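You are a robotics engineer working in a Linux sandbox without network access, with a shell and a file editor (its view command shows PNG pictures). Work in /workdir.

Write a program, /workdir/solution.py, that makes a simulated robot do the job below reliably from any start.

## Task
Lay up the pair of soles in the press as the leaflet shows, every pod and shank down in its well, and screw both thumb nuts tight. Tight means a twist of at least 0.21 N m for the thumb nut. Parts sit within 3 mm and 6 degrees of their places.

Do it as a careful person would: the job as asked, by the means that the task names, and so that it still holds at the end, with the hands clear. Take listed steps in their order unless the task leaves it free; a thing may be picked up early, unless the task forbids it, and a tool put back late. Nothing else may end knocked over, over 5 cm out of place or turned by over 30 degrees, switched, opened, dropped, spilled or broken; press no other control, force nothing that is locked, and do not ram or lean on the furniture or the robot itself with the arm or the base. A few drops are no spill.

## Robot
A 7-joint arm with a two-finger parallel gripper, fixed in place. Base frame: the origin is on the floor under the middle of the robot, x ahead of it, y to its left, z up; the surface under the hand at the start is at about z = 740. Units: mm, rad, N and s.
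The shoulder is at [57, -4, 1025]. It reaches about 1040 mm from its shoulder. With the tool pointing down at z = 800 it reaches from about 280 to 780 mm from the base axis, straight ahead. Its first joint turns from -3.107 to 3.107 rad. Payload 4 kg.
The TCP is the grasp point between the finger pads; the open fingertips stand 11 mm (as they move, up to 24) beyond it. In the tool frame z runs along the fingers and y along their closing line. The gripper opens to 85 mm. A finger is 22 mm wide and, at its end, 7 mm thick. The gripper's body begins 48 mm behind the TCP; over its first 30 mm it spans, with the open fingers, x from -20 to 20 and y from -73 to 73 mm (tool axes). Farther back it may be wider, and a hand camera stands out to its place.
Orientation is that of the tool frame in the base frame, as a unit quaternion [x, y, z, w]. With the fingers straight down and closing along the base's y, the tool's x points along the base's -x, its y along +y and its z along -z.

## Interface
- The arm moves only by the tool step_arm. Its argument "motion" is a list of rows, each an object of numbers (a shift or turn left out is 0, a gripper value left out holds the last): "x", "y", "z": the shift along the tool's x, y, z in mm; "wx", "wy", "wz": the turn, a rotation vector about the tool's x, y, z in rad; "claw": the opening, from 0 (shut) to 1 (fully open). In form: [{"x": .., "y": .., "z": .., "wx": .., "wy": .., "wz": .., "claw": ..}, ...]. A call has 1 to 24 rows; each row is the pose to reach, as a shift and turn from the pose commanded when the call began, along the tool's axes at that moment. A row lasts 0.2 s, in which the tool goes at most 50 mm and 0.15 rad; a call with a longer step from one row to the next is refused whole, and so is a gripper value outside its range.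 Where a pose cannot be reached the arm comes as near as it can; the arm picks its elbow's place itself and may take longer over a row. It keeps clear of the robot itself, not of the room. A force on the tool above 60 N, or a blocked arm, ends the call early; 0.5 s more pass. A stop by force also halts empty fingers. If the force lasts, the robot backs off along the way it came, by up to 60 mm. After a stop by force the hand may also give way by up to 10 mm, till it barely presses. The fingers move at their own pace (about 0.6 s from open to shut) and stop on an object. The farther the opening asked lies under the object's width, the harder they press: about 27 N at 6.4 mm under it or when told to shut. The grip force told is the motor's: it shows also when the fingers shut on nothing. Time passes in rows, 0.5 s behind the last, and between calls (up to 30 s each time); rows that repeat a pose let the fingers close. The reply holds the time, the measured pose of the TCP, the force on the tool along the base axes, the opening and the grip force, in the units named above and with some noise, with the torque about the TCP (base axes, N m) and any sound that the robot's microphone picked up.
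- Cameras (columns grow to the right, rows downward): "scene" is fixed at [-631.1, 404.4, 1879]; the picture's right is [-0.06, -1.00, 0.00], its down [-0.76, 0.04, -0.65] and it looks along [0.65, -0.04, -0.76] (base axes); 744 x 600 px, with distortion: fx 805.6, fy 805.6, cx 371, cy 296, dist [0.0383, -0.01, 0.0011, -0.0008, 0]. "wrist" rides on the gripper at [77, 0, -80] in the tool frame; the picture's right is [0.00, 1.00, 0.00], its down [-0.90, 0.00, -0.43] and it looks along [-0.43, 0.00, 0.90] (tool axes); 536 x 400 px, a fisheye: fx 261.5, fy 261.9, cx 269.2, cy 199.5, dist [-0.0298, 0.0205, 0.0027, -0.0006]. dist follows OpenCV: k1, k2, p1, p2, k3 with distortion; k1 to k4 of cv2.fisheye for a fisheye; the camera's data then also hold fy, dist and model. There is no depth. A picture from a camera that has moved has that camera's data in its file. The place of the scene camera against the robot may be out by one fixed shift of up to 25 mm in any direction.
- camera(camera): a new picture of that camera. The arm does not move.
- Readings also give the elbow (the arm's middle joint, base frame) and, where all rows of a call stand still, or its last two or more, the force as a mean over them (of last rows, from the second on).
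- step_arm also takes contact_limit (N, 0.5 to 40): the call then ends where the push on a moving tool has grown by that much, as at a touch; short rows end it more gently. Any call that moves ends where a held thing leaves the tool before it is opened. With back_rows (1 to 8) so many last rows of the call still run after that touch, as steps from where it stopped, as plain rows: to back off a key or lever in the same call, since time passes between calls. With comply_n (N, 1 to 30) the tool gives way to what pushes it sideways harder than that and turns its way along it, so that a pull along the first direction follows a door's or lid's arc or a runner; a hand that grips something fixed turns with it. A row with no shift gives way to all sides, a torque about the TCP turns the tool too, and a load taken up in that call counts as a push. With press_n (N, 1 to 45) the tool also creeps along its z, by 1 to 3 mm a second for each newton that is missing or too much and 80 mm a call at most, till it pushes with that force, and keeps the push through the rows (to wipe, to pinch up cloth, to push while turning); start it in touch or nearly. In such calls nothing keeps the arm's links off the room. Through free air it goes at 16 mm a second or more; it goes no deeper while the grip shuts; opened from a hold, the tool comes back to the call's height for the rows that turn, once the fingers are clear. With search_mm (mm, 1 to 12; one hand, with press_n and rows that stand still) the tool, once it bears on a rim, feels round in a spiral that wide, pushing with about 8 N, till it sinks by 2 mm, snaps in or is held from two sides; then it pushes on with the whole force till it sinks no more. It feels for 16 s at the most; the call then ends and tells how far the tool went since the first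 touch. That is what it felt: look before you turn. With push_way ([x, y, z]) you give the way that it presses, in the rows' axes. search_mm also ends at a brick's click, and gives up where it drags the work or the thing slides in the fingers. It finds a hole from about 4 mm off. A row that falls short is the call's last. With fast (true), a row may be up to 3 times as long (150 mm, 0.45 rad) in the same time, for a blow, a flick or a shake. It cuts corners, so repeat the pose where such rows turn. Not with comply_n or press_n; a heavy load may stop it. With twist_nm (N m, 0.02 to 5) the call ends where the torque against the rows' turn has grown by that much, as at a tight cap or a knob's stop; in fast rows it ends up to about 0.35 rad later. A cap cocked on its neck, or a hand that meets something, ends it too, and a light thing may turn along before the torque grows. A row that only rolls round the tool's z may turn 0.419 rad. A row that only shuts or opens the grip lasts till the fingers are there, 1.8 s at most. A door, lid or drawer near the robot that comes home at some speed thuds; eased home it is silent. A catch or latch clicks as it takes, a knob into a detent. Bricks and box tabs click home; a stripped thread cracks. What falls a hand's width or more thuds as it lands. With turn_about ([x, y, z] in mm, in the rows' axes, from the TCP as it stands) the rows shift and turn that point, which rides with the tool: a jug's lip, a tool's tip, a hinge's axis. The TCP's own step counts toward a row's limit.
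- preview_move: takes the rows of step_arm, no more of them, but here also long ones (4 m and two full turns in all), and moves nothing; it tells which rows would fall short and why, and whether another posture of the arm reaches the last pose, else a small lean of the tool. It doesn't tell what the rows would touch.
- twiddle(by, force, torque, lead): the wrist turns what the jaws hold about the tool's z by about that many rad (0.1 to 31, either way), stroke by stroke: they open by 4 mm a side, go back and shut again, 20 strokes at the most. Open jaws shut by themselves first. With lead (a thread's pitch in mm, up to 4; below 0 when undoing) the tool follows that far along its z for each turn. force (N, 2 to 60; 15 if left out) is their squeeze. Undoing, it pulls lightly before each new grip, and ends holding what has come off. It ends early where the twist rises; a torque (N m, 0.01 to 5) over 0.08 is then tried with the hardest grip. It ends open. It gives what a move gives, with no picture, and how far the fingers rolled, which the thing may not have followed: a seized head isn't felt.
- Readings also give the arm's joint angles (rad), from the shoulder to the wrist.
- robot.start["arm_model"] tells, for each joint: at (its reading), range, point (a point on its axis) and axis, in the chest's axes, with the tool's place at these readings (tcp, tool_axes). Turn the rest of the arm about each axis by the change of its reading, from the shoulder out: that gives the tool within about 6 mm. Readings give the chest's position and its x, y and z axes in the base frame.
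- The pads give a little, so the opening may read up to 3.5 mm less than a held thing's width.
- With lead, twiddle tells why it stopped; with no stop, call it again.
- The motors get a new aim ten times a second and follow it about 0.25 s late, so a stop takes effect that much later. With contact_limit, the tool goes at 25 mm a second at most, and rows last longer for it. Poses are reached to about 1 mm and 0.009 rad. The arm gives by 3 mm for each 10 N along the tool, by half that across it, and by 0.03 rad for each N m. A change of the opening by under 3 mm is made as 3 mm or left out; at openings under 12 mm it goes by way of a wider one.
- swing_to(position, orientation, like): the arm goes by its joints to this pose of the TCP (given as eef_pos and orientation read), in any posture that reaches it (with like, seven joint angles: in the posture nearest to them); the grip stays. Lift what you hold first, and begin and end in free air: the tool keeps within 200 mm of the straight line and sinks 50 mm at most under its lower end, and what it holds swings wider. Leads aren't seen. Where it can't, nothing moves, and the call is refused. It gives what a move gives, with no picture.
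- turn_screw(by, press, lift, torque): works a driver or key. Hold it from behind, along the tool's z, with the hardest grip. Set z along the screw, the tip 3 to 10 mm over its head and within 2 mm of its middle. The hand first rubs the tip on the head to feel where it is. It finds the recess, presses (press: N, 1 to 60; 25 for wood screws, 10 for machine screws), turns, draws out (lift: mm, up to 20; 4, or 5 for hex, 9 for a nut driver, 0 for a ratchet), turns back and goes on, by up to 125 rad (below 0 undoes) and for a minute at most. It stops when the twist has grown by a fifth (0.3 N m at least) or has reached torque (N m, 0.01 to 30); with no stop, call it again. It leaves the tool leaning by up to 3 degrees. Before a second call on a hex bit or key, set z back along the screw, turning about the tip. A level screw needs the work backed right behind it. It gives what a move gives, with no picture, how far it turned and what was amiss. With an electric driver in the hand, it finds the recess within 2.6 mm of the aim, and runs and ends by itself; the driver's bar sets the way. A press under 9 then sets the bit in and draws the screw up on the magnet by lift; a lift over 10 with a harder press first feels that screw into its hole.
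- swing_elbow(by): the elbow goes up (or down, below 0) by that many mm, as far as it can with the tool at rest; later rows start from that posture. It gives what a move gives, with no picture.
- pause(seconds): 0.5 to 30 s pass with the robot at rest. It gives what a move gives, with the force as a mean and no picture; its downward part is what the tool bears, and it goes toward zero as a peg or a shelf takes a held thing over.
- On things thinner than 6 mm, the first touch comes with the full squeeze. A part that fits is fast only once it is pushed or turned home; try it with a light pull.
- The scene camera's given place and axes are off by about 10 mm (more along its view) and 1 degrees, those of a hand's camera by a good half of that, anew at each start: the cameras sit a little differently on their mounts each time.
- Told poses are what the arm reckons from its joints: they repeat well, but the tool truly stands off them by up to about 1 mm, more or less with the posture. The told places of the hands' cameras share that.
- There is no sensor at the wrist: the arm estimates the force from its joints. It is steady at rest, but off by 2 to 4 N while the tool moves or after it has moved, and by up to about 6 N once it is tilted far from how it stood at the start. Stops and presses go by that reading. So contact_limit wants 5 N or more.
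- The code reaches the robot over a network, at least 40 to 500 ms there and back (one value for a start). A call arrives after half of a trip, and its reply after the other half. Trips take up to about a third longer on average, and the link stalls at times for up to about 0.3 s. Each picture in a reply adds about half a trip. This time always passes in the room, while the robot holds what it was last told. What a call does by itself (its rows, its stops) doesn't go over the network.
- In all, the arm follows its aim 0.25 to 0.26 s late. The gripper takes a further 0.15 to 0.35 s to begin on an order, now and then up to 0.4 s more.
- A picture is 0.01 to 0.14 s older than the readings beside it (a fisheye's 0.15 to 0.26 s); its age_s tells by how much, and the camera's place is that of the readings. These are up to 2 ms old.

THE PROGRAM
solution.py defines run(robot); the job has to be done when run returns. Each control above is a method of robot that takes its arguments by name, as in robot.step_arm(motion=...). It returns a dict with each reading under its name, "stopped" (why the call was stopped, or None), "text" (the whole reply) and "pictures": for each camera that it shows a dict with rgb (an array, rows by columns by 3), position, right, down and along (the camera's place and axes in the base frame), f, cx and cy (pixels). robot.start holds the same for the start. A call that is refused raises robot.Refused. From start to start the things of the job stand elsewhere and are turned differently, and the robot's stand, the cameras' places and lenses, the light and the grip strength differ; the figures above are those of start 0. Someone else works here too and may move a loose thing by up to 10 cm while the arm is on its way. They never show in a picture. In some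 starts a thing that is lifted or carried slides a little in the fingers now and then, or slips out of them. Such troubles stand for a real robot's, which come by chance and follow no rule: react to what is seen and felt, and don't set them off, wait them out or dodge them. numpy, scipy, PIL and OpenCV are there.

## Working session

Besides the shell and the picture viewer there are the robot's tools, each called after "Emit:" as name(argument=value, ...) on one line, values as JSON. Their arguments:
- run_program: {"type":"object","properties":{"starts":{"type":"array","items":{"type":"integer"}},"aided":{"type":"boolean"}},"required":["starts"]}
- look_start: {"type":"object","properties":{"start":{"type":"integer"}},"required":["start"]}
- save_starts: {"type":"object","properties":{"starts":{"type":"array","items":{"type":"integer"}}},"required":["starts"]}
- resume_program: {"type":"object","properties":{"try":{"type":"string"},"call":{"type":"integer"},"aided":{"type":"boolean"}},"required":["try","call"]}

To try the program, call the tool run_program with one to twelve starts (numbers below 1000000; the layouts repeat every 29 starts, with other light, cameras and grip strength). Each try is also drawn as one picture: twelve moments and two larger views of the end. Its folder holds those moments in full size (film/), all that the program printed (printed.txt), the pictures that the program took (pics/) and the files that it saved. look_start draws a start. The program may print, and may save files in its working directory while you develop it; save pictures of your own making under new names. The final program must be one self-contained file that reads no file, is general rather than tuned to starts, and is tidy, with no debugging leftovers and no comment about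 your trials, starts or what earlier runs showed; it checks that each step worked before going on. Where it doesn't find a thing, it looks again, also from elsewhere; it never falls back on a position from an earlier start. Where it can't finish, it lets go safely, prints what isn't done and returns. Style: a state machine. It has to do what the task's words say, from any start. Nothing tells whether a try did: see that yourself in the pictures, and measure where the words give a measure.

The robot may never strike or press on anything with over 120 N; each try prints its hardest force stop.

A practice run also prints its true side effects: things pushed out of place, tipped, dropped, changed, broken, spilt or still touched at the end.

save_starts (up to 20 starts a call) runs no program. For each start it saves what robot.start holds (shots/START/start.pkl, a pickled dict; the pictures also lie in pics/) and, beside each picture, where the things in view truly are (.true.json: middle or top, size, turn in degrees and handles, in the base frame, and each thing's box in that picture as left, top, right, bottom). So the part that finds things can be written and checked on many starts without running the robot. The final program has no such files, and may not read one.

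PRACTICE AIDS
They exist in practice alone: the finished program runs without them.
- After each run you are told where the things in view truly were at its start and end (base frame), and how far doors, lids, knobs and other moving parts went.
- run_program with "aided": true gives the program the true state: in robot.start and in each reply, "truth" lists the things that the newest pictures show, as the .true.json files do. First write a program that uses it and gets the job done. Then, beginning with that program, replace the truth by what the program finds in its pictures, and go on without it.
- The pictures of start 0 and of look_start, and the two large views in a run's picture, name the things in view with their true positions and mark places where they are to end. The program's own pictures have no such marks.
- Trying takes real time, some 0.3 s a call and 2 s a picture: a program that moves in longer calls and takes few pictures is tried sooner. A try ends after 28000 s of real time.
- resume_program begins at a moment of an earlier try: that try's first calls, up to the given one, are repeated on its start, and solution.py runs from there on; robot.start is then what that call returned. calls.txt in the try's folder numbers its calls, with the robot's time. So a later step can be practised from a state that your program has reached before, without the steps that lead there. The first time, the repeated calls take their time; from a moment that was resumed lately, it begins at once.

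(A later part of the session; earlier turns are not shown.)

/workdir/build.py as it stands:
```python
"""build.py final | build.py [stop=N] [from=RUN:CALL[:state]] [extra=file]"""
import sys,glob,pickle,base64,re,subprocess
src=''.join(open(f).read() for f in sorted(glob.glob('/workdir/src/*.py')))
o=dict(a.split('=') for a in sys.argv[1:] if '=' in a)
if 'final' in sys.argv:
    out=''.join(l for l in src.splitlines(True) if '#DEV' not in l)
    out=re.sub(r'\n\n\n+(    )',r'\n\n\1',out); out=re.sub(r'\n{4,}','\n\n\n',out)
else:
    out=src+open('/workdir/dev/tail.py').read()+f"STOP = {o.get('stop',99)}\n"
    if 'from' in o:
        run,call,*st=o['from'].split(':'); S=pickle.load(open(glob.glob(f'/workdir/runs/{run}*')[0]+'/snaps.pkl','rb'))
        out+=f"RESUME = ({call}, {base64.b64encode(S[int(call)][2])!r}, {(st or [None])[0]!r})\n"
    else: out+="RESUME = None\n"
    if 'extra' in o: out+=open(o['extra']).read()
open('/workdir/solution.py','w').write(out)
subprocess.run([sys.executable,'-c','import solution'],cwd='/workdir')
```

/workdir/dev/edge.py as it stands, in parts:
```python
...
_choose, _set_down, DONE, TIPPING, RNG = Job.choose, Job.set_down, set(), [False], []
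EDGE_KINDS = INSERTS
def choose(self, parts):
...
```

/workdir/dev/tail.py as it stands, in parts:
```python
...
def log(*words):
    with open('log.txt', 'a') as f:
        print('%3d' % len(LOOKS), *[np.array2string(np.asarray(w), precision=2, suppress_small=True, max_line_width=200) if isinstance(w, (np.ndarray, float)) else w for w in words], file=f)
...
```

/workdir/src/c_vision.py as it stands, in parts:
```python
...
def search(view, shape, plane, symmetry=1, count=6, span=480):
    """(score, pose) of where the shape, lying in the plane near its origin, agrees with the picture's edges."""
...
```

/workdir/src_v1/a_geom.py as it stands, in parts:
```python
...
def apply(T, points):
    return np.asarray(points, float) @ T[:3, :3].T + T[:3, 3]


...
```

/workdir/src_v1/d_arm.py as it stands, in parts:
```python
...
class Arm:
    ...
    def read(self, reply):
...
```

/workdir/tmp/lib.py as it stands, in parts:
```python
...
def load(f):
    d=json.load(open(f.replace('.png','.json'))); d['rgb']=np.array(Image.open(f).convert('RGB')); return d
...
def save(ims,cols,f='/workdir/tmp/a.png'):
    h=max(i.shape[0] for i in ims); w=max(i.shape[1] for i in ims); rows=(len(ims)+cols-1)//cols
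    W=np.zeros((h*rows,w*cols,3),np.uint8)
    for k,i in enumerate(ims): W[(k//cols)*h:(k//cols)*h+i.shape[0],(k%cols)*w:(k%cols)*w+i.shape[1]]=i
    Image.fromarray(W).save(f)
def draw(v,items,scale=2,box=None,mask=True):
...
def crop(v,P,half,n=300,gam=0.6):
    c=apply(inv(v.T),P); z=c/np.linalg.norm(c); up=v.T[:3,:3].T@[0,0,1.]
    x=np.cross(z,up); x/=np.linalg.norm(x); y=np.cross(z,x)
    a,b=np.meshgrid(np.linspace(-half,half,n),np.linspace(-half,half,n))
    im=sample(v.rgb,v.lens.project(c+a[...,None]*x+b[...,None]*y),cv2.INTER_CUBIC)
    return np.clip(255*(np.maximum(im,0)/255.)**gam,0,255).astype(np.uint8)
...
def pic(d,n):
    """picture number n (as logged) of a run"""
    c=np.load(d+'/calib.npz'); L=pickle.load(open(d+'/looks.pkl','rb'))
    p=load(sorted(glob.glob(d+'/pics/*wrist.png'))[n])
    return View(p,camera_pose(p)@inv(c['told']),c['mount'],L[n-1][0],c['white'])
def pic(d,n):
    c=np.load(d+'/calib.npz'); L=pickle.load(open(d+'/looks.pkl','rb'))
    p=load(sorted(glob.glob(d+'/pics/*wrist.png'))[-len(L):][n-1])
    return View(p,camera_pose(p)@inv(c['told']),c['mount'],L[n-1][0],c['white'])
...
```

Emit:
run_program(starts=[16,10,21], aided=true)

```text
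start 16: the program ran to its end; ended at 632 s after 214 calls; force stops 0; side effects: none; picture: runs/047_start16/film.png
truly, at the start (base frame, mm): left outsole middle [610.0, 201.0, 744.0], turned -88.0 degrees; left midsole middle [605.0, -323.0, 748.0], turned -92.0 degrees; left press board middle [673.0, 469.0, 752.0], turned -61.0 degrees; yellow heel pod middle [513.0, 298.0, 745.0], turned 5.0 degrees; red ball pod middle [488.0, 532.0, 745.0], turned 49.0 degrees; green small pod middle [460.0, 410.0, 745.0], turned 171.0 degrees; green small pod middle [436.0, 347.0, 745.0], turned -142.0 degrees; white arch shank middle [426.0, 285.0, 745.0], turned -30.0 degrees; right outsole middle [605.0, -214.0, 744.0], turned -94.0 degrees; right midsole middle [771.0, 305.0, 748.0], turned 86.0 degrees; right press board middle [746.0, -483.0, 752.0], turned -123.0 degrees; yellow heel pod middle [450.0, -283.0, 745.0], turned 71.0 degrees; red ball pod middle [464.0, -434.0, 745.0], turned -64.0 degrees; green small pod middle [414.0, -177.0, 745.0], turned 92.0 degrees; green small pod middle [371.0, -292.0, 745.0], turned -127.0 degrees; white arch shank middle [505.0, -501.0, 745.0], turned -179.0 degrees
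truly, at the end (base frame, mm): left outsole middle [604.0, 50.0, 756.0], turned -91.0 degrees; left midsole middle [604.0, 51.0, 768.0], turned -90.0 degrees; left press board middle [673.0, 469.0, 752.0], turned -61.0 degrees; yellow heel pod middle [513.0, 298.0, 745.0], turned 5.0 degrees; red ball pod middle [488.0, 532.0, 745.0], turned 49.0 degrees; green small pod middle [460.0, 410.0, 745.0], turned 171.0 degrees; green small pod middle [436.0, 347.0, 745.0], turned -142.0 degrees; white arch shank middle [591.0, 56.0, 772.0], turned -89.0 degrees; right outsole middle [604.0, -60.0, 756.0], turned -90.0 degrees; right midsole middle [604.0, -60.0, 768.0], turned -90.0 degrees; right press board middle [746.0, -483.0, 752.0], turned -123.0 degrees; yellow heel pod middle [450.0, -283.0, 745.0], turned 71.0 degrees; red ball pod middle [464.0, -434.0, 745.0], turned -64.0 degrees; green small pod middle [414.0, -177.0, 745.0], turned 92.0 degrees; green small pod middle [371.0, -292.0, 745.0], turned -127.0 degrees; white arch shank middle [494.0, 116.0, 761.0], turned -149.0 degrees
Setback with the shank (left): STOOD at [-110.  132.    9.].
Setback with the shank (right): STOOD at [-109.  121.    9.].
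Setback with the shank (right): the hand cannot get at it.
Setback with the shank (right): the hand cannot get at it.
Setback with the shank (right): the part is not under the hand.
Setback with the shank (right): the part is not under the hand.
Setback with the shank (right): the hand cannot get at it.
Stopped, as the hand cannot get at it. Not done: shank (right), yellow heel pod (left), yellow heel pod (right), red ball pod (left), red ball pod (right), green small pod (left), green small pod (right), green small pod (left), green small pod (right), press board (left), press board (right), bar, thumb nut (left), thumb nut (right), tightening the nuts.

start 10: the program ran to its end; ended at 525 s after 168 calls; force stops 0; side effects: none; picture: runs/047_start10/film.png
truly, at the start (base frame, mm): left outsole middle [560.0, 251.0, 744.0], turned -88.0 degrees; left midsole middle [576.0, -276.0, 748.0], turned -92.0 degrees; left press board middle [380.0, 548.0, 752.0], turned 167.0 degrees; yellow heel pod middle [346.0, 264.0, 745.0], turned -61.0 degrees; red ball pod middle [508.0, 536.0, 745.0], turned -49.0 degrees; green small pod middle [346.0, 404.0, 745.0], turned 173.0 degrees; green small pod middle [343.0, 358.0, 745.0], turned 19.0 degrees; white arch shank middle [432.0, 367.0, 745.0], turned 18.0 degrees; right outsole middle [560.0, -161.0, 744.0], turned -92.0 degrees; right midsole middle [606.0, 399.0, 748.0], turned -85.0 degrees; right press board middle [637.0, -434.0, 752.0], turned 55.0 degrees; yellow heel pod middle [348.0, -178.0, 745.0], turned -12.0 degrees; red ball pod middle [406.0, -201.0, 745.0], turned -145.0 degrees; green small pod middle [425.0, -352.0, 745.0], turned -147.0 degrees; green small pod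 middle [408.0, -499.0, 745.0], turned -130.0 degrees; white arch shank middle [411.0, -298.0, 745.0], turned -103.0 degrees
truly, at the end (base frame, mm): left outsole middle [554.0, 101.0, 756.0], turned -90.0 degrees; left midsole middle [554.0, 101.0, 768.0], turned -90.0 degrees; left press board middle [380.0, 548.0, 752.0], turned 167.0 degrees; yellow heel pod middle [346.0, 264.0, 745.0], turned -61.0 degrees; red ball pod middle [508.0, 536.0, 745.0], turned -49.0 degrees; green small pod middle [346.0, 404.0, 745.0], turned 173.0 degrees; green small pod middle [343.0, 358.0, 745.0], turned 19.0 degrees; white arch shank middle [697.0, 42.0, 745.0], turned 177.0 degrees; right outsole middle [554.0, -10.0, 756.0], turned -90.0 degrees; right midsole middle [553.0, -9.0, 768.0], turned -90.0 degrees; right press board middle [637.0, -434.0, 752.0], turned 55.0 degrees; yellow heel pod middle [348.0, -178.0, 745.0], turned -12.0 degrees; red ball pod middle [406.0, -201.0, 745.0], turned -145.0 degrees; green small pod middle [425.0, -352.0, 745.0], turned -147.0 degrees; green small pod middle [408.0, -499.0, 745.0], turned -130.0 degrees; white arch shank middle [542.0, 107.0, 772.0], turned -90.0 degrees
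Setback with the shank (left): STOOD at [114.  43.  43.].
Setback with the shank (right): the hand cannot get at it.
Setback with the shank (right): the hand cannot get at it.
Setback with the shank (right): the hand cannot get at it.
Setback with the shank (right): the hand cannot get at it.
Setback with the shank (right): the hand cannot get at it.
Setback with the shank (right): the hand cannot get at it.
Stopped, as the hand cannot get at it. Not done: shank (right), yellow heel pod (left), yellow heel pod (right), red ball pod (left), red ball pod (right), green small pod (left), green small pod (right), green small pod (left), green small pod (right), press board (left), press board (right), bar, thumb nut (left), thumb nut (right), tightening the nuts.

start 21: the program ran to its end; ended at 624 s after 199 calls; force stops 0; side effects: none; picture: runs/047_start21/film.png
truly, at the start (base frame, mm): left outsole middle [474.0, 338.0, 744.0], turned -105.0 degrees; left midsole middle [473.0, -174.0, 748.0], turned -91.0 degrees; left press board middle [546.0, 637.0, 752.0], turned -3.0 degrees; yellow heel pod middle [272.0, 423.0, 745.0], turned -146.0 degrees; red ball pod middle [441.0, 553.0, 745.0], turned -47.0 degrees; green small pod middle [347.0, 615.0, 745.0], turned -121.0 degrees; green small pod middle [354.0, 570.0, 745.0], turned -158.0 degrees; white arch shank middle [345.0, 471.0, 745.0], turned -68.0 degrees; right outsole middle [534.0, -67.0, 744.0], turned -86.0 degrees; right midsole middle [523.0, 470.0, 748.0], turned -91.0 degrees; right press board middle [547.0, -347.0, 752.0], turned 169.0 degrees; yellow heel pod middle [317.0, -151.0, 745.0], turned -105.0 degrees; red ball pod middle [359.0, -313.0, 745.0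], turned 59.0 degrees; green small pod middle [385.0, -381.0, 745.0], turned 179.0 degrees; green small pod middle [399.0, -253.0, 745.0], turned -130.0 degrees; white arch shank middle [291.0, -382.0, 745.0], turned -18.0 degrees
truly, at the end (base frame, mm): left outsole middle [504.0, 200.0, 756.0], turned -90.0 degrees; left midsole middle [503.0, 200.0, 768.0], turned -89.0 degrees; left press board middle [546.0, 637.0, 752.0], turned -3.0 degrees; yellow heel pod middle [272.0, 423.0, 745.0], turned -146.0 degrees; red ball pod middle [441.0, 553.0, 745.0], turned -47.0 degrees; green small pod middle [347.0, 615.0, 745.0], turned -121.0 degrees; green small pod middle [354.0, 570.0, 745.0], turned -158.0 degrees; white arch shank middle [543.0, 148.0, 761.0], turned -5.0 degrees; right outsole middle [503.0, 91.0, 756.0], turned -90.0 degrees; right midsole middle [504.0, 91.0, 768.0], turned -90.0 degrees; right press board middle [547.0, -347.0, 752.0], turned 169.0 degrees; yellow heel pod middle [317.0, -151.0, 745.0], turned -105.0 degrees; red ball pod middle [359.0, -313.0, 745.0], turned 59.0 degrees; green small pod middle [385.0, -381.0, 745.0], turned 179.0 degrees; green small pod middle [399.0, -253.0, 745.0], turned -130.0 degrees; white arch shank middle [492.0, 206.0, 772.0], turned 91.0 degrees
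Setback with the shank (left): STOOD at [ -24. -137.   10.].
Setback with the shank (right): the hand cannot get at it.
Setback with the shank (right): the hand cannot get at it.
Setback with the shank (right): the hand cannot get at it.
Setback with the shank (right): the hand cannot get at it.
Setback with the shank (right): the hand cannot get at it.
Setback with the shank (right): STOOD at [ 35. -21.  35.].
Stopped, as STOOD at [ 35. -21.  35.]. Not done: shank (right), yellow heel pod (left), yellow heel pod (right), red ball pod (left), red ball pod (right), green small pod (left), green small pod (right), green small pod (left), green small pod (right), press board (left), press board (right), bar, thumb nut (left), thumb nut (right), tightening the nuts.
```

```bash
cd /workdir && for s in 16 10 21; do echo "#### $s"; grep -n "STOOD" -A22 runs/047_start$s/log.txt | cut -c1-150 | grep -v "in hand\|goal cost\|midsole\|seat\|tamp" | head -44; done
```

```text
#### 16
41: 39 !! setback in set_down STOOD at [-110.  132.    9.]
42- 39    lost at [-110.   126.9    9.4   89.9    0.1 -178.3] 71.2
43- 40    missed shank [-110.   126.9  -12.     0.     0.  -178.3]
44- 41    missed shank [-110.   126.9  -12.     0.     0.  -178.3]
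45- 42    missed shank [-110.   126.9  -12.     0.     0.  -178.3]
46- 42    astray at ([-111.2, 138.5, 3.7, -52.0, -1.6, -178.2], 0.73) ([-111.2, 138.5, 3.7, 52.4, 1.0, 1.8], 0.73)
47- 42    stage with [-1.81 -0.03 -0.03] 60 True
48- 42 == shank (left) [-111.2  138.5    3.7  -52.    -1.6 -178.2] r 452.63
49- 43    confirm [-111.   138.4    4.8  -50.8   -0.3 -178.2] ([-110.6, 138.4, 4.8, -50.8, -0.2, -178.1], 0.86)
50- 44    shut 60. 16.7 moved [0.08 0.09 0.66] 0.84 1. [-0.    3.18] J [ 0.61 -1.99]
51- 44    set down at [-103.9  180.3  -12.     0.     0.  -177.8]
53- 45 == shank (left) [-103.9  180.3  -12.     0.     0.  -177.8] r 473.52
54- 47    confirm [-102.4  182.4  -12.     0.     0.  -177.1] ([-102.1, 182.6, -12.0, 0.0, 0.0, -177.2], 0.97)
55- 48    shut 18. 16.8 moved [-0.3   0.72 -0.25] 0.68 0.96 [-0.15 -0.91] J [ 0.72 -0.8 ]
61- 50 == shank (right) [ -98.1 -495.8  -12.     0.     0.    90.7] r 670.13
62- 52    confirm [ -97.6 -495.4  -12.     0.     0.    90.9] ([-97.7, -495.6, -12.0, 0.0, 0.0, 90.9], 1.0)
63- 53    shut 60. 16.4 moved [-0.03 -0.33 -0.28] 0.84 0.98 [ 0.   -1.76] J [0.45 0.8 ]
64: 53 !! setback in set_down STOOD at [-109.  121.    9.]
65- 53    lost at [-106.5  116.7    9.3   89.9    0.4 -151.6] 71.2
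66- 54    missed shank [-106.5  116.7  -12.     0.     0.  -151.6]
67- 55    missed shank [-106.5  116.7  -12.     0.     0.  -151.6]
68- 56    missed shank [-106.5  116.7  -12.     0.     0.  -151.6]
69- 56    astray at ([-12.8, 74.5, 14.8, 67.5, 2.2, 0.7], 0.76) ([-12.1, 50.7, 10.3, 43.6, -0.4, -179.4], 0.74)
70- 56 !! setback in seek the hand cannot get at it
71- 59    astray at ([-13.2, 48.4, 10.3, -55.3, -0.1, 0.7], 0.87) ([-13.4, 48.4, 10.2, 55.1, -1.0, -179.4], 0.86)
72- 59 !! setback in seek the hand cannot get at it
73- 62    astray at ([-109.6, 119.0, 4.8, -24.5, 1.3, 29.3], 0.88) ([-109.5, 119.1, 4.8, -24.5, 0.8, 28.9], 0.88)
74- 62    stage with [-1.33  0.08 -0.02] 60 True
75- 62 == shank (right) [-109.6  119.     4.8  -24.5    1.3   29.3] r 448.89
76- 63    stage with [ 1.81 -0.03  0.03] 60 True
77- 63 == shank (right) [-108.6  117.4    5.5  -31.5    1.6   29.2] r 449.43
78- 64    confirm [-108.6  117.8    4.8  -31.3   -0.1   28.3] None
79- 64 !! setback in pick the part is not under the hand
80- 67    astray at ([-105.1, 112.8, 17.5, -48.4, 1.4, 28.5], 0.6) ([-105.0, 112.9, 17.6, -48.1, 1.0, 28.5], 0.6)
81- 67    stage with [1.8  0.03 0.02] 60 True
82- 67 == shank (right) [-105.1  112.8   17.5  -48.4    1.4   28.5] r 451.71
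83- 68    confirm [-104.8  113.    17.6  -48.2    0.1   28.4] None
84- 68 !! setback in pick the part is not under the hand
85- 71    astray at ([-23.3, 60.0, 13.4, 0.0, 0.0, -179.6], 0.73) ([-23.3, 60.0, 13.4, 0.0, 0.0, 0.4], 0.73)
86- 71 !! setback in seek the hand cannot get at it
#### 10
35: 35 !! setback in set_down STOOD at [114.  43.  43.]
36- 35    lost at [116.   48.1  43.4  90.   -0.3 -21.5] 70.8
37- 36    missed shank [116.   48.1 -12.    0.    0.  -21.5]
38- 36    new shank [142.8  -2.1 -12.    0.    0.   86.7] 1. 1
39- 38    astray at ([142.7, -2.3, -12.0, 0.0, 0.0, 86.8], 0.98) ([142.7, -2.3, -12.0, 0.0, 0.0, 86.8], 0.98)
40- 38 == shank (left) [-142.  -342.7  -12.     0.     0.   166.7] r 459.22
41- 40    confirm [-141.9 -342.8  -12.     0.     0.   166.6] ([-142.0, -343.6, -12.0, 0.0, 0.0, 166.5], 1.0)
42- 41    shut 17.9 30.7 moved [ 0.14  0.05 -0.85] 0.68 1. [-0.13 -0.18] J [0.7  0.97]
48- 43 !! setback in seek the hand cannot get at it
49- 46    astray at ([142.7, -2.4, -12.0, 0.0, 0.0, 86.8], 0.98) ([142.7, -2.4, -12.0, 0.0, 0.0, 86.8], 0.98)
50- 46 !! setback in seek the hand cannot get at it
51- 49    astray at ([142.5, -2.3, -12.0, 0.0, 0.0, 86.8], 0.99) ([142.5, -2.3, -12.0, 0.0, 0.0, 86.8], 0.99)
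52- 49 !! setback in seek the hand cannot get at it
53- 52    astray at ([143.0, -2.2, -12.0, 0.0, 0.0, 87.0], 0.99) ([143.0, -2.2, -12.0, 0.0, 0.0, 87.0], 0.99)
54- 52 !! setback in seek the hand cannot get at it
55- 55    astray at ([142.4, -1.9, -12.0, 0.0, 0.0, 86.7], 0.99) ([142.4, -1.9, -12.0, 0.0, 0.0, 86.7], 0.99)
56- 55 !! setback in seek the hand cannot get at it
57- 58    astray at ([142.4, -2.4, -12.0, 0.0, 0.0, 87.1], 1.0) ([142.4, -2.4, -12.0, 0.0, 0.0, 87.1], 1.0)
#### 21
35: 35 !! setback in set_down STOOD at [ -24. -137.   10.]
36- 35    lost at [ -25.1 -132.     9.8  -90.    -0.1 -169.5] 70.7
37- 36    missed shank [ -25.1 -132.   -12.     0.     0.  -169.5]
38- 37    missed shank [ -25.1 -132.   -12.     0.     0.  -169.5]
39- 38    missed shank [ -25.1 -132.   -12.     0.     0.  -169.5]
40- 38    astray at ([-24.8, -137.3, -8.5, -52.9, -4.2, -174.0], 0.7) ([-24.8, -137.3, -8.5, 52.9, 3.9, 6.0], 0.7)
41- 38 == shank (left) [-213.  -527.6  -12.     0.     0.    72. ] r 445.96
42- 40    confirm [-213.7 -529.   -12.     0.     0.    71.9] ([-214.5, -530.6, -12.0, 0.0, 0.0, 71.8], 0.89)
43- 41    shut 18. 35.3 moved [-0.74  0.45 -0.45] 0.7 0.81 [0.82 1.11] J [ 0.58 -0.73]
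51- 43    felt round [-3.01  0.79  6.5  -0.4  -0.66  0.87]
53- 44 !! setback in seek the hand cannot get at it
54- 47    astray at ([-24.2, -136.8, -9.1, -54.2, -2.6, -173.8], 0.68) ([-24.3, -136.8, -8.9, 54.3, 1.3, 6.3], 0.67)
55- 47 !! setback in seek the hand cannot get at it
56- 50    astray at ([-23.7, -137.8, -8.9, -50.1, -1.4, -173.8], 0.7) ([-23.7, -137.8, -9.0, 50.1, 2.0, 6.1], 0.7)
57- 50 !! setback in seek the hand cannot get at it
--
73: 65 !! setback in set_down STOOD at [ 35. -21.  35.]
```

```bash
cd /workdir && cat > tmp/u9.py <<'E'
exec(open('/workdir/tmp/lib.py').read())
ims=[]
for d,ns,X in (('runs/047_start16',(40,41,42,43),[-110,132,9]),('runs/047_start16',(54,55,56,63),[-109,121,9]),('runs/047_start21',(36,37,38,45),[-24,-137,2])):
    c=np.load(d+'/calib.npz')
    for n in ns: ims.append(crop(pic(d,n),apply(c['press'],X),50,300,0.8))
ims+=[draw(pic('runs/047_start10',n),[],0.75,mask=False)[:,50:350] for n in (36,37,38,44)]
save(ims,4)
E
python tmp/u9.py
```

```text
(no output)
```

View /workdir/tmp/a.png

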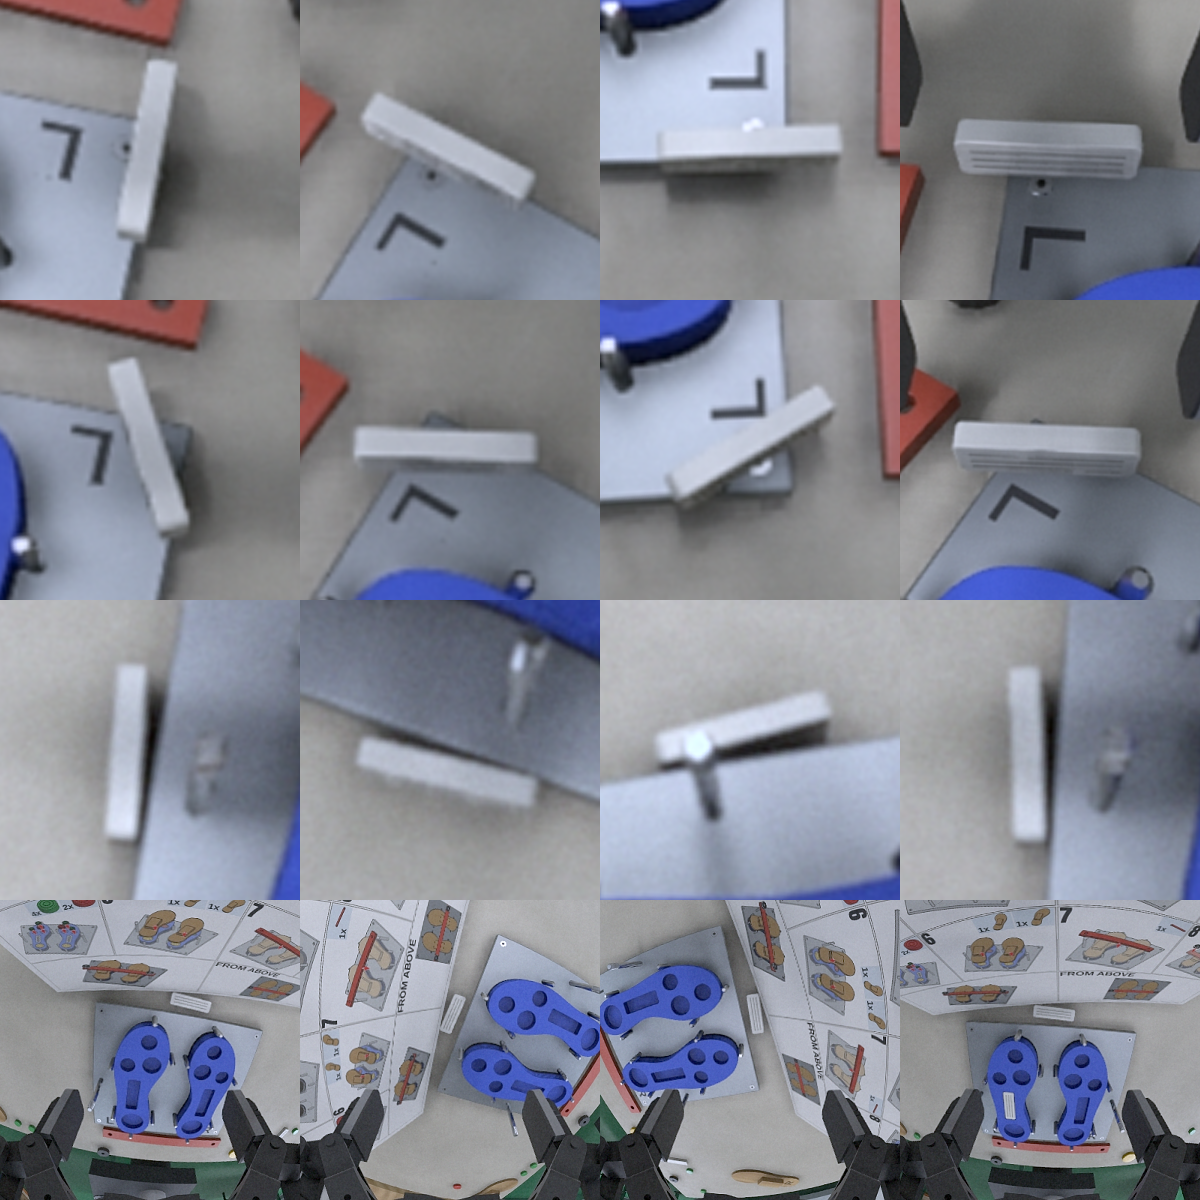

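```bash
cd /workdir && python - <<'E'
import glob,re,collections
C=collections.defaultdict(list)
for f in sorted(glob.glob('runs/0[2-4]*/log.txt')):
    if '047_' in f or '046_' in f: continue
    L=open(f).read().split('\n'); cur=None
    for i,l in enumerate(L):
        m=re.search(r'== (.*?)( \((left|right)\))? \[',l)
        if m: cur=m[1]
        if 'lost at' in l:
            res='table'
            for k in L[i+1:i+14]:
                if 'astray at' in k:
                    v=eval(re.search(r'\[.*?\]',k)[0]); t=max(abs(v[3]),abs(v[4])); res='table' if v[2]<-9 and t<10 else f'z{v[2]:.0f}/t{t:.0f}'; break
                if 'not found' in k: res='notfound'; break
                if ' == ' in k: break
            C[cur].append(res)
for k,v in C.items(): print(k,len(v),'table',v.count('table'),[x for x in v if x!='table'])
E
```

```text
Traceback (most recent call last):
  File "<stdin>", line 13, in <module>
  File "<string>", line 1
    [ 41.5 -71.   20.9  37.7   8.2   4.9]
      ^^^^^^^^^^^^^^^^
SyntaxError: invalid syntax. Perhaps you forgot a comma?
```

```bash
cd /workdir && cat > tmp/land.py <<'E'
import glob,re,collections
C=collections.defaultdict(list)
for f in sorted(glob.glob('runs/0[2-4]*/log.txt')):
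    if '047_' in f or '046_' in f: continue
    L=open(f).read().split('\n'); cur=None
    for i,l in enumerate(L):
        m=re.search(r'== (.*?)( \((left|right)\))? \[',l)
        if m: cur=m[1]
        if 'lost at' in l:
            res='table'
            for k in L[i+1:i+14]:
                if 'astray at' in k:
                    v=[float(x) for x in re.findall(r'-?\d+\.?\d*',re.search(r'\[.*?\]',k)[0])]; t=max(abs(v[3]),abs(v[4])); res='table' if v[2]<-9 and t<10 else f'{v[0]:.0f},{v[1]:.0f},z{v[2]:.0f}/t{t:.0f}'; break
                if 'not found' in k: res='notfound'; break
                if ' == ' in k: break
            C[cur].append(res)
for k,v in C.items(): print(k,len(v),'table',v.count('table'),[x for x in v if x!='table'] if k not in('outsole','midsole') else '')
E
python tmp/land.py
```

```text
green small pod 20 table 15 ['42,-71,z21/t38', 'notfound', '64,-126,z2/t38', '62,-148,z-9/t39', '83,49,z21/t42']
shank 12 table 9 ['-96,13,z-1/t0', '-156,180,z1/t46', '-53,58,z24/t0']
outsole 25 table 10 
midsole 15 table 6 
yellow heel pod 5 table 2 ['-146,209,z-11/t20', '-143,-146,z-12/t26', '-72,-55,z16/t16']
red ball pod 6 table 3 ['83,62,z26/t17', '46,-40,z20/t22', '33,118,z-1/t0']
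press board 19 table 12 ['-134,89,z16/t14', '-134,-83,z14/t13', '-136,127,z-1/t12', '5,-56,z28/t3', '-121,-86,z19/t14', '-64,-50,z30/t3', '-140,162,z-4/t13']
thumb nut 22 table 13 ['-8,119,z62/t0', '-8,120,z61/t0', '-14,122,z63/t41', '-7,120,z62/t0', '-12,125,z63/t40', '-7,120,z61/t0', '-9,119,z63/t9', 'notfound', '-47,41,z42/t52']
bar 8 table 6 ['-170,-94,z10/t6', '-80,-32,z33/t0']
```

```bash
cd /workdir && sed -i 's/^EDGE_KINDS = INSERTS/EDGE_KINDS = PODS/' dev/edge.py && python build.py stop=14 extra=dev/edge.py
```

```text
(no output)
```

Emit:
run_program(starts=[16,10,21], aided=true)

```text
start 16: the program ran to its end; ended at 1403 s after 556 calls; force stops 0; side effects: none; picture: runs/048_start16/film.png
truly, at the start (base frame, mm): left outsole middle [610.0, 201.0, 744.0], turned -88.0 degrees; left midsole middle [605.0, -323.0, 748.0], turned -92.0 degrees; left press board middle [673.0, 469.0, 752.0], turned -61.0 degrees; yellow heel pod middle [513.0, 298.0, 745.0], turned 5.0 degrees; red ball pod middle [488.0, 532.0, 745.0], turned 49.0 degrees; green small pod middle [460.0, 410.0, 745.0], turned 171.0 degrees; green small pod middle [436.0, 347.0, 745.0], turned -142.0 degrees; white arch shank middle [426.0, 285.0, 745.0], turned -30.0 degrees; right outsole middle [605.0, -214.0, 744.0], turned -94.0 degrees; right midsole middle [771.0, 305.0, 748.0], turned 86.0 degrees; right press board middle [746.0, -483.0, 752.0], turned -123.0 degrees; yellow heel pod middle [450.0, -283.0, 745.0], turned 71.0 degrees; red ball pod middle [464.0, -434.0, 745.0], turned -64.0 degrees; green small pod middle [414.0, -177.0, 745.0], turned 92.0 degrees; green small pod middle [371.0, -292.0, 745.0], turned -127.0 degrees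; white arch shank middle [505.0, -501.0, 745.0], turned -179.0 degrees
truly, at the end (base frame, mm): left outsole middle [604.0, 50.0, 756.0], turned -90.0 degrees; left midsole middle [605.0, 50.0, 768.0], turned -89.0 degrees; left press board middle [673.0, 469.0, 752.0], turned -61.0 degrees; yellow heel pod middle [533.0, 50.0, 772.0], turned -33.0 degrees; red ball pod middle [653.0, -46.0, 772.0], turned -134.0 degrees; green small pod middle [689.0, 45.0, 772.0], turned 125.0 degrees; green small pod middle [688.0, -54.0, 772.0], turned -174.0 degrees; white arch shank middle [593.0, 56.0, 772.0], turned -90.0 degrees; right outsole middle [604.0, -60.0, 756.0], turned -89.0 degrees; right midsole middle [604.0, -61.0, 768.0], turned -90.0 degrees; right press board middle [746.0, -483.0, 752.0], turned -123.0 degrees; yellow heel pod middle [532.0, -62.0, 772.0], turned -74.0 degrees; red ball pod middle [653.0, 34.0, 772.0], turned -28.0 degrees; green small pod middle [648.0, 69.0, 772.0], turned -123.0 degrees; green small pod middle [647.0, -81.0, 772.0], turned -49.0 degrees; white arch shank middle [593.0, -67.0, 772.0], turned -89.0 degrees
Setback with the shank (left): the part is not under the hand.
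solution.py:1826: UserWarning: Gimbal lock detected. Setting third angle to zero since it is not possible to uniquely determine all angles.
  steep = [g for g in self.planner().ranked(part.kind, LEFT, part.T, False)
Setback with the yellow heel pod (left): STOOD at [-19.  50.  44.].
Setback with the yellow heel pod (right): STOOD at [83. 84. 44.].
solution.py:1381: UserWarning: Gimbal lock detected. Setting third angle to zero since it is not possible to uniquely determine all angles.
  for grip in (others if part.astray else planner).ranked(part.kind, part.side, part.T, final=False)[:6]:
Setback with the red ball pod (left): STOOD at [-73. 157.   2.].
Setback with the red ball pod (right): STOOD at [23. 42. 40.].
Setback with the green small pod (left): STOOD at [  -7. -134.   11.].
Setback with the green small pod (right): STOOD at [-31. -43.  48.].
Setback with the green small pod (left): STOOD at [ -8. -87.  36.].
Setback with the green small pod (right): the hand cannot get at it.
Setback with the green small pod (right): the hand cannot get at it.
Setback with the green small pod (right): the hand cannot get at it.
Setback with the green small pod (right): the hand cannot get at it.
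Setback with the green small pod (right): STOOD at [66. 30. 39.].

start 10: the program ran to its end; ended at 1276 s after 543 calls; force stops 0; side effects: none; picture: runs/048_start10/film.png
truly, at the start (base frame, mm): left outsole middle [560.0, 251.0, 744.0], turned -88.0 degrees; left midsole middle [576.0, -276.0, 748.0], turned -92.0 degrees; left press board middle [380.0, 548.0, 752.0], turned 167.0 degrees; yellow heel pod middle [346.0, 264.0, 745.0], turned -61.0 degrees; red ball pod middle [508.0, 536.0, 745.0], turned -49.0 degrees; green small pod middle [346.0, 404.0, 745.0], turned 173.0 degrees; green small pod middle [343.0, 358.0, 745.0], turned 19.0 degrees; white arch shank middle [432.0, 367.0, 745.0], turned 18.0 degrees; right outsole middle [560.0, -161.0, 744.0], turned -92.0 degrees; right midsole middle [606.0, 399.0, 748.0], turned -85.0 degrees; right press board middle [637.0, -434.0, 752.0], turned 55.0 degrees; yellow heel pod middle [348.0, -178.0, 745.0], turned -12.0 degrees; red ball pod middle [406.0, -201.0, 745.0], turned -145.0 degrees; green small pod middle [425.0, -352.0, 745.0], turned -147.0 degrees; green small pod middle [408.0, -499.0, 745.0], turned -130.0 degrees; white arch shank middle [411.0, -298.0, 745.0], turned -103.0 degrees
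truly, at the end (base frame, mm): left outsole middle [554.0, 100.0, 756.0], turned -90.0 degrees; left midsole middle [553.0, 101.0, 768.0], turned -90.0 degrees; left press board middle [380.0, 548.0, 752.0], turned 167.0 degrees; yellow heel pod middle [480.0, 102.0, 772.0], turned 146.0 degrees; red ball pod middle [601.0, 7.0, 772.0], turned -108.0 degrees; green small pod middle [636.0, 93.0, 772.0], turned -147.0 degrees; green small pod middle [596.0, 119.0, 772.0], turned -92.0 degrees; white arch shank middle [540.0, 107.0, 772.0], turned -91.0 degrees; right outsole middle [553.0, -9.0, 756.0], turned -90.0 degrees; right midsole middle [553.0, -10.0, 768.0], turned -90.0 degrees; right press board middle [637.0, -434.0, 752.0], turned 55.0 degrees; yellow heel pod middle [480.0, -11.0, 772.0], turned 101.0 degrees; red ball pod middle [600.0, 85.0, 772.0], turned 92.0 degrees; green small pod middle [596.0, -29.0, 772.0], turned -125.0 degrees; green small pod middle [636.0, -3.0, 772.0], turned 55.0 degrees; white arch shank middle [540.0, -16.0, 772.0], turned -90.0 degrees
solution.py:1826: UserWarning: Gimbal lock detected. Setting third angle to zero since it is not possible to uniquely determine all angles.
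  steep = [g for g in self.planner().ranked(part.kind, LEFT, part.T, False)
Setback with the yellow heel pod (left): STOOD at [-32.  40.  44.].
Setback with the yellow heel pod (right): STOOD at [68. 45. 44.].
Setback with the red ball pod (left): STOOD at [-53.  33.  38.].
Setback with the red ball pod (right): STOOD at [-106.  169.    2.].
Setback with the green small pod (left): STOOD at [ -97. -131.   11.].
Setback with the green small pod (left): the arm fell short.
Setback with the green small pod (right): STOOD at [-72.  90.  45.].
solution.py:1381: UserWarning: Gimbal lock detected. Setting third angle to zero since it is not possible to uniquely determine all angles.
  for grip in (others if part.astray else planner).ranked(part.kind, part.side, part.T, final=False)[:6]:
Setback with the green small pod (left): STOOD at [-109. -121.   11.].
Setback with the green small pod (right): STOOD at [ 67. -86.  36.].

start 21: the program ran to its end; ended at 768 s after 299 calls; force stops 0; side effects: none; picture: runs/048_start21/film.png
truly, at the start (base frame, mm): left outsole middle [474.0, 338.0, 744.0], turned -105.0 degrees; left midsole middle [473.0, -174.0, 748.0], turned -91.0 degrees; left press board middle [546.0, 637.0, 752.0], turned -3.0 degrees; yellow heel pod middle [272.0, 423.0, 745.0], turned -146.0 degrees; red ball pod middle [441.0, 553.0, 745.0], turned -47.0 degrees; green small pod middle [347.0, 615.0, 745.0], turned -121.0 degrees; green small pod middle [354.0, 570.0, 745.0], turned -158.0 degrees; white arch shank middle [345.0, 471.0, 745.0], turned -68.0 degrees; right outsole middle [534.0, -67.0, 744.0], turned -86.0 degrees; right midsole middle [523.0, 470.0, 748.0], turned -91.0 degrees; right press board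 middle [547.0, -347.0, 752.0], turned 169.0 degrees; yellow heel pod middle [317.0, -151.0, 745.0], turned -105.0 degrees; red ball pod middle [359.0, -313.0, 745.0], turned 59.0 degrees; green small pod middle [385.0, -381.0, 745.0], turned 179.0 degrees; green small pod middle [399.0, -253.0, 745.0], turned -130.0 degrees; white arch shank middle [291.0, -382.0, 745.0], turned -18.0 degrees
truly, at the end (base frame, mm): left outsole middle [504.0, 200.0, 756.0], turned -90.0 degrees; left midsole middle [503.0, 201.0, 768.0], turned -90.0 degrees; left press board middle [546.0, 637.0, 752.0], turned -3.0 degrees; yellow heel pod middle [429.0, 202.0, 772.0], turned -79.0 degrees; red ball pod middle [534.0, 92.0, 782.0], turned 28.0 degrees; green small pod middle [347.0, 615.0, 745.0], turned -121.0 degrees; green small pod middle [354.0, 570.0, 745.0], turned -158.0 degrees; white arch shank middle [491.0, 206.0, 772.0], turned -90.0 degrees; right outsole middle [503.0, 91.0, 756.0], turned -90.0 degrees; right midsole middle [503.0, 91.0, 768.0], turned -90.0 degrees; right press board middle [547.0, -347.0, 752.0], turned 169.0 degrees; yellow heel pod middle [429.0, 90.0, 772.0], turned 116.0 degrees; red ball pod middle [551.0, 185.0, 772.0], turned 71.0 degrees; green small pod middle [399.0, -253.0, 745.0], turned -130.0 degrees; white arch shank middle [490.0, 85.0, 772.0], turned 90.0 degrees; red clamp bar middle [299.0, 149.0, 745.0], turned -97.0 degrees
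solution.py:1826: UserWarning: Gimbal lock detected. Setting third angle to zero since it is not possible to uniquely determine all angles.
  steep = [g for g in self.planner().ranked(part.kind, LEFT, part.T, False)
Setback with the yellow heel pod (left): STOOD at [-42.  82.  44.].
Setback with the yellow heel pod (right): the arm fell short.
Setback with the red ball pod (left): STOOD at [ 53. -74.  40.].
Setback with the red ball pod (right): the hand cannot get at it.
Setback with the red ball pod (right): the hand cannot get at it.
Setback with the red ball pod (right): the arm fell short.
Setback with the red ball pod (right): the arm fell short.
Setback with the red ball pod (right): the arm fell short.
Setback with the red ball pod (right): the arm fell short.
Stopped, as the arm fell short. Not done: red ball pod (right), green small pod (left), green small pod (right), green small pod (left), green small pod (right), press board (left), press board (right), bar, thumb nut (left), thumb nut (right), tightening the nuts.
```

```bash
cd /workdir && for s in 16 21; do echo "#### $s"; grep "STOOD\|astray at\|not found\|setback\|stage with\|confirm\|set down\|unw\|stopped\|off by" runs/048_start$s/log.txt | awk '/STOOD/{f=1} f' | cut -c1-140 | sed 's/  */ /g' | tail -62; done
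```

```text
#### 16
 52 !! setback in set_down STOOD at [-19. 50. 44.]
 55 astray at ([-14.0, 45.6, 45.1, -94.9, 1.0, 22.2], 0.83) ([-17.7, 54.6, 44.3, 85.2, 1.0, 22.2], 0.82)
 55 stage with [ 1.68 -0.62 -0.3 ] 37.7 True
 56 confirm [-12.7 46.1 45. -94.8 1. 22.5] ([-12.4, 46.3, 45.0, -94.8, 1.0, 22.5], 0.98)
 57 set down at [ -3.8 180.4 -12. 0. 0. -78.9]
 60 confirm [ -2.1 181. -12. 0. 0. -75. ] ([-2.3, 181.0, -12.0, 0.0, 0.0, -75.0], 0.94)
 65 confirm [-153.1 -277.2 -12. 0. 0. 0. ] ([-153.7, -277.7, -12.0, 0.0, 0.0, 0.0], 0.79)
 66 !! setback in set_down STOOD at [83. 84. 44.]
 69 astray at ([115.1, 114.3, -1.5, 0.0, 0.0, -1.4], 0.96) ([115.1, 114.2, -1.5, 0.0, 0.0, -1.0], 0.96)
 69 stage with [ 0.86 -0. 0. ] 37.7 True
 70 confirm [115.3 114. -0.7 0. 0. -1.4] ([115.5, 113.8, -0.7, 0.0, 0.0, -1.4], 0.98)
 71 set down at [ 71.2 180.5 -12. 0. 0. -1.4]
 74 confirm [ 73.3 180.2 -12. 0. 0. 0. ] ([72.9, 180.2, -12.0, 0.0, 0.0, 0.0], 0.96)
 79 confirm [-138.7 -428.8 -12. 0. 0. 0. ] ([-138.6, -429.1, -12.0, 0.0, 0.0, 0.0], 0.94)
 80 !! setback in set_down STOOD at [-73. 157. 2.]
 83 astray at ([-74.6, 151.6, -1.0, -88.5, 1.0, -5.0], 0.95) ([-74.5, 151.7, -0.9, -88.1, -22.9, -4.9], 0.95)
 83 stage with [ 1.15 -0.53 0.02] 25.7 True
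 84 confirm [-73.6 151.9 1.1 -88.4 1.1 -6.1] ([-73.5, 151.9, 1.0, -88.4, 1.1, -6.1], 0.95)
 85 set down at [-128.8 205.4 -12. 0. 0. 96.9]
 88 confirm [-128.9 204.7 -12. 0. 0. 90. ] ([-128.7, 204.8, -12.0, 0.0, 0.0, 90.0], 0.98)
 93 confirm [-114.9 536.4 -12. 0. 0. 0. ] ([-115.5, 536.7, -12.0, 0.0, 0.0, 0.0], 1.0)
 94 !! setback in set_down STOOD at [23. 42. 40.]
 97 astray at ([21.1, 44.8, 37.4, 87.4, 0.8, 34.8], 0.94) ([21.0, 44.7, 37.6, 87.1, 30.1, 34.0], 0.94)
 97 stage with [-0.85 -0.49 0.28] 25.7 True
 98 confirm [21. 44.5 38.6 87.8 0.9 36.2] ([20.9, 44.5, 38.5, 87.8, 0.9, 36.2], 1.0)
 99 set down at [ 21.2 180.5 -12. 0. 0. -50.5]
102 confirm [ 22.5 180. -12. 0. 0. -45. ] ([22.1, 179.8, -12.0, 0.0, 0.0, -45.0], 0.94)
107 confirm [-189.7 -172.8 -12. 0. 0. 0. ] ([-189.8, -172.1, -12.0, 0.0, 0.0, 0.0], 0.93)
108 !! setback in set_down STOOD at [ -7. -134. 11.]
111 confirm [ -19.6 -154.5 -12. 0. 0. 0. ] ([-19.8, -154.3, -12.0, 0.0, 0.0, 0.0], 1.0)
116 confirm [-231.8 -286.2 -12. 0. 0. 0. ] ([-231.6, -286.8, -12.0, 0.0, 0.0, 0.0], 0.95)
117 !! setback in set_down STOOD at [-31. -43. 48.]
120 astray at ([-22.8, -39.4, 35.5, 85.1, -24.7, -5.1], 0.92) ([-22.6, -39.4, 35.8, 85.9, -2.0, -5.6], 0.9)
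120 stage with [ 1.54 -0.08 0.09] 20.7 True
121 confirm [-22.2 -39.4 34.9 85.7 -24.7 -5.1] ([-22.2, -39.4, 34.0, 85.7, -24.7, -5.1], 0.75)
122 set down at [-153.6 -169.6 -12. 0. 0. -22. ]
126 confirm [-141.9 -182.9 -12. 0. 0. 0. ] ([-142.1, -182.9, -12.0, 0.0, 0.0, 0.0], 1.0)
131 confirm [-167.8 350.6 -12. 0. 0. 0. ] ([-168.4, 350.8, -12.0, 0.0, 0.0, 0.0], 1.0)
132 !! setback in set_down STOOD at [ -8. -87. 36.]
135 astray at ([-20.9, -105.4, 1.7, -15.5, 37.3, -9.4], 0.92) ([-18.1, -104.5, -0.0, 0.0, 0.0, 1.5], 0.86)
137 confirm [-143.9 414.6 -12. 0. 0. 0. ] ([-143.8, 414.5, -12.0, 0.0, 0.0, 0.0], 0.97)
140 !! setback in seek the hand cannot get at it
143 astray at ([-18.1, -104.7, -0.6, 0.0, 0.0, -11.5], 0.95) ([-18.1, -104.7, -0.5, 0.0, 0.0, -1.8], 0.95)
143 !! setback in seek the hand cannot get at it
146 astray at ([-16.2, -104.3, 1.1, 9.9, -24.7, -1.8], 1.0) ([-16.7, -104.4, 1.2, 7.3, -17.8, -1.5], 0.99)
146 !! setback in seek the hand cannot get at it
149 astray at ([-20.1, -103.8, -1.7, 3.4, 17.9, 1.4], 0.82) ([-16.5, -104.7, -0.4, -5.4, -22.6, 1.8], 0.82)
149 !! setback in seek the hand cannot get at it
152 astray at ([-18.5, -104.7, -0.6, 0.0, 0.0, 1.7], 0.91) ([-18.5, -104.7, -0.6, 0.0, 0.0, -3.5], 0.91)
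152 stage with [ 1.83 1.01 -0. ] 20.7 True
153 confirm [ -18. -104.5 0.6 0. 0. 1.7] ([-17.8, -104.3, 0.6, 0.0, 0.0, 1.7], 0.99)
154 set down at [ -28.6 -169.6 -12. 0. 0. 46.7]
157 confirm [ -27.6 -169.1 -12. 0. 0. 45. ] ([-27.5, -170.0, -12.0, 0.0, 0.0, 45.0], 1.0)
158 !! setback in set_down STOOD at [66. 30. 39.]
161 astray at ([63.4, 33.8, 36.7, 83.4, 50.4, 14.4], 0.89) ([63.8, 33.9, 36.9, 85.5, -28.2, 19.2], 0.87)
161 stage with [-1.27 0.07 -0.1 ] 20.7 True
162 confirm [64. 34.1 35.3 83.8 50.3 13.1] ([64.0, 34.1, 35.1, 83.8, 50.3, 13.1], 0.81)
163 set down at [ 71.2 180.5 -12. 0. 0. -77.6]
166 confirm [ 66.9 187.5 -12. 0. 0. -75. ] ([66.8, 187.6, -12.0, 0.0, 0.0, -75.0], 0.97)
#### 21
 46 !! setback in set_down STOOD at [-42. 82. 44.]
 49 astray at ([-44.9, 87.3, 42.0, 93.1, 30.2, 21.6], 0.79) ([-41.6, 78.1, 41.5, -87.0, -29.7, 18.5], 0.79)
 49 stage with [-1.7 -0.6 -0. ] 37.7 True
 50 confirm [-44.6 87.6 43.5 91.7 30.2 20.9] ([-44.7, 87.5, 43.7, 91.7, 30.2, 20.9], 0.96)
 51 set down at [-79.2 179.3 -12. 0. 0. -72.4]
 54 confirm [-79.1 179.9 -12. 0. 0. -75. ] ([-79.1, 179.4, -12.0, 0.0, 0.0, -75.0], 0.94)
 59 confirm [-186.5 -296.4 -12. 0. 0. 0. ] ([-187.6, -296.4, -12.0, 0.0, 0.0, 0.0], 0.85)
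 60 off by [-40.33 85.36 2.03 -0.57 0.37 1.09] 2]
 60 !! setback in set_down the arm fell short
 60 unwind from [ 470.37 -0.36 1149.7 -0.93 0.69 -0.01] [ 0.85 0.26 1.04 1.56 0.43 1.18 -1.26]
 60 unwound [ 477.04 -0.37 1132.6 -0.74 0.58 -0.1 ] [ 0.62 0.25 0.83 1.53 0.37 1.19 -1.05]
 60 unwound [ 482.06 -0.37 1120.7 -0.58 0.48 -0.13] [ 0.43 0.24 0.68 1.51 0.29 1.19 -0.85]
 60 unwound [ 487.58 -0.37 1114.7 -0.44 0.4 -0.12] [ 0.24 0.23 0.51 1.48 0.22 1.19 -0.64]
 60 unwound [ 492.79 -0.36 1116.2 -0.29 0.34 -0.09] [ 0.04 0.22 0.35 1.45 0.14 1.2 -0.41]
 60 unwound [ 497.08 -0.36 1123.4 -0.15 0.33 -0.04] [-0.16 0.21 0.18 1.43 0.07 1.19 -0.21]
 60 unwound [ 501.04 -0.36 1136.3 -0. 0.34 0. ] [-0.36 0.2 0. 1.4 0. 1.2 -0. ]
 60 set down at [-179.1 -345.7 -12. 0. 0. 30. ]
 63 confirm [-178.5 -345.1 -12. 0. 0. 30. ] ([-178.9, -344.8, -12.0, 0.0, 0.0, 30.0], 0.99)
 68 confirm [-62.9 408.4 -12. 0. 0. 0. ] ([-62.9, 408.4, -12.0, 0.0, 0.0, 0.0], 0.99)
 69 !! setback in set_down STOOD at [ 53. -74. 40.]
 72 astray at ([39.5, -69.9, 27.2, 50.3, 27.0, 11.9], 0.94) ([38.7, -69.9, 26.3, 44.6, 38.5, 9.6], 0.93)
 74 confirm [-145.3 -458.4 -12. 0. 0. 0. ] ([-145.2, -458.6, -12.0, 0.0, 0.0, 0.0], 0.98)
 77 !! setback in seek the hand cannot get at it
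 80 astray at ([39.0, -70.0, 26.4, 44.0, 36.4, 8.4], 0.93) ([39.4, -69.9, 28.1, 54.2, 26.5, 15.6], 0.93)
 80 !! setback in seek the hand cannot get at it
 83 astray at ([39.6, -70.1, 26.9, 40.5, 44.0, -2.5], 0.94) ([39.9, -70.0, 27.3, 49.7, 32.6, 8.0], 0.94)
 83 stage with [-1.16 0.03 -0.16] 25.7 True
 84 confirm [ 39.4 -69.7 29.3 44.4 43.7 -2.9] ([39.3, -69.7, 29.3, 44.4, 43.7, -2.9], 0.97)
 85 set down at [ 120.9 -195.7 -12. 0. 0. -67. ]
 88 confirm [ 122. -197.1 -12. 0. 0. -60. ] ([122.0, -197.2, -12.0, 0.0, 0.0, -60.0], 1.0)
 89 off by [ 82.47 12.28 -58.39 -0.47 0.49 -1.05] .1]
 89 !! setback in set_down the arm fell short
 89 off by [ 37.51 1.41 263.65 0. 0. -0.01] 1.0]
 89 off by [ 46.6 -14.19 228.58 0.01 0. -0.01] 5.1]
 89 unwind from [489.22 0.22 917.1 -0.91 -0.14 0.01] [ 0.81 1.32 1.9 1.49 1.81 -2.05 -3.06]
 89 !! setback in recover the arm fell short
 89 off by [ 30.53 3.16 218.76 -0. 0. -0.01] 4.1]
 89 off by [ 38.1 -9.62 197.28 0.01 0. -0.01] 7.0]
 89 unwind from [484.84 0.22 949.4 -0.9 -0.14 0.02] [ 0.81 1.24 1.89 1.46 1.88 -2.05 -3.06]
 89 !! setback in recover the arm fell short
 89 off by [ 26.64 5.26 188.06 -0. 0. -0.01] 3.9]
 89 off by [ 33.35 -4.73 177.69 0.01 0. -0.01] 6.0]
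 89 unwind from [481.18 0.22 969.5 -0.89 -0.14 0.02] [ 0.81 1.19 1.89 1.44 1.92 -2.05 -3.06]
 89 !! setback in recover the arm fell short
 89 set down at [ 120.9 -195.7 -12. 0. 0. -75. ]
 89 off by [ 26.87 42.11 -201.6 0.27 -0.83 -0.5 ] 0]
```

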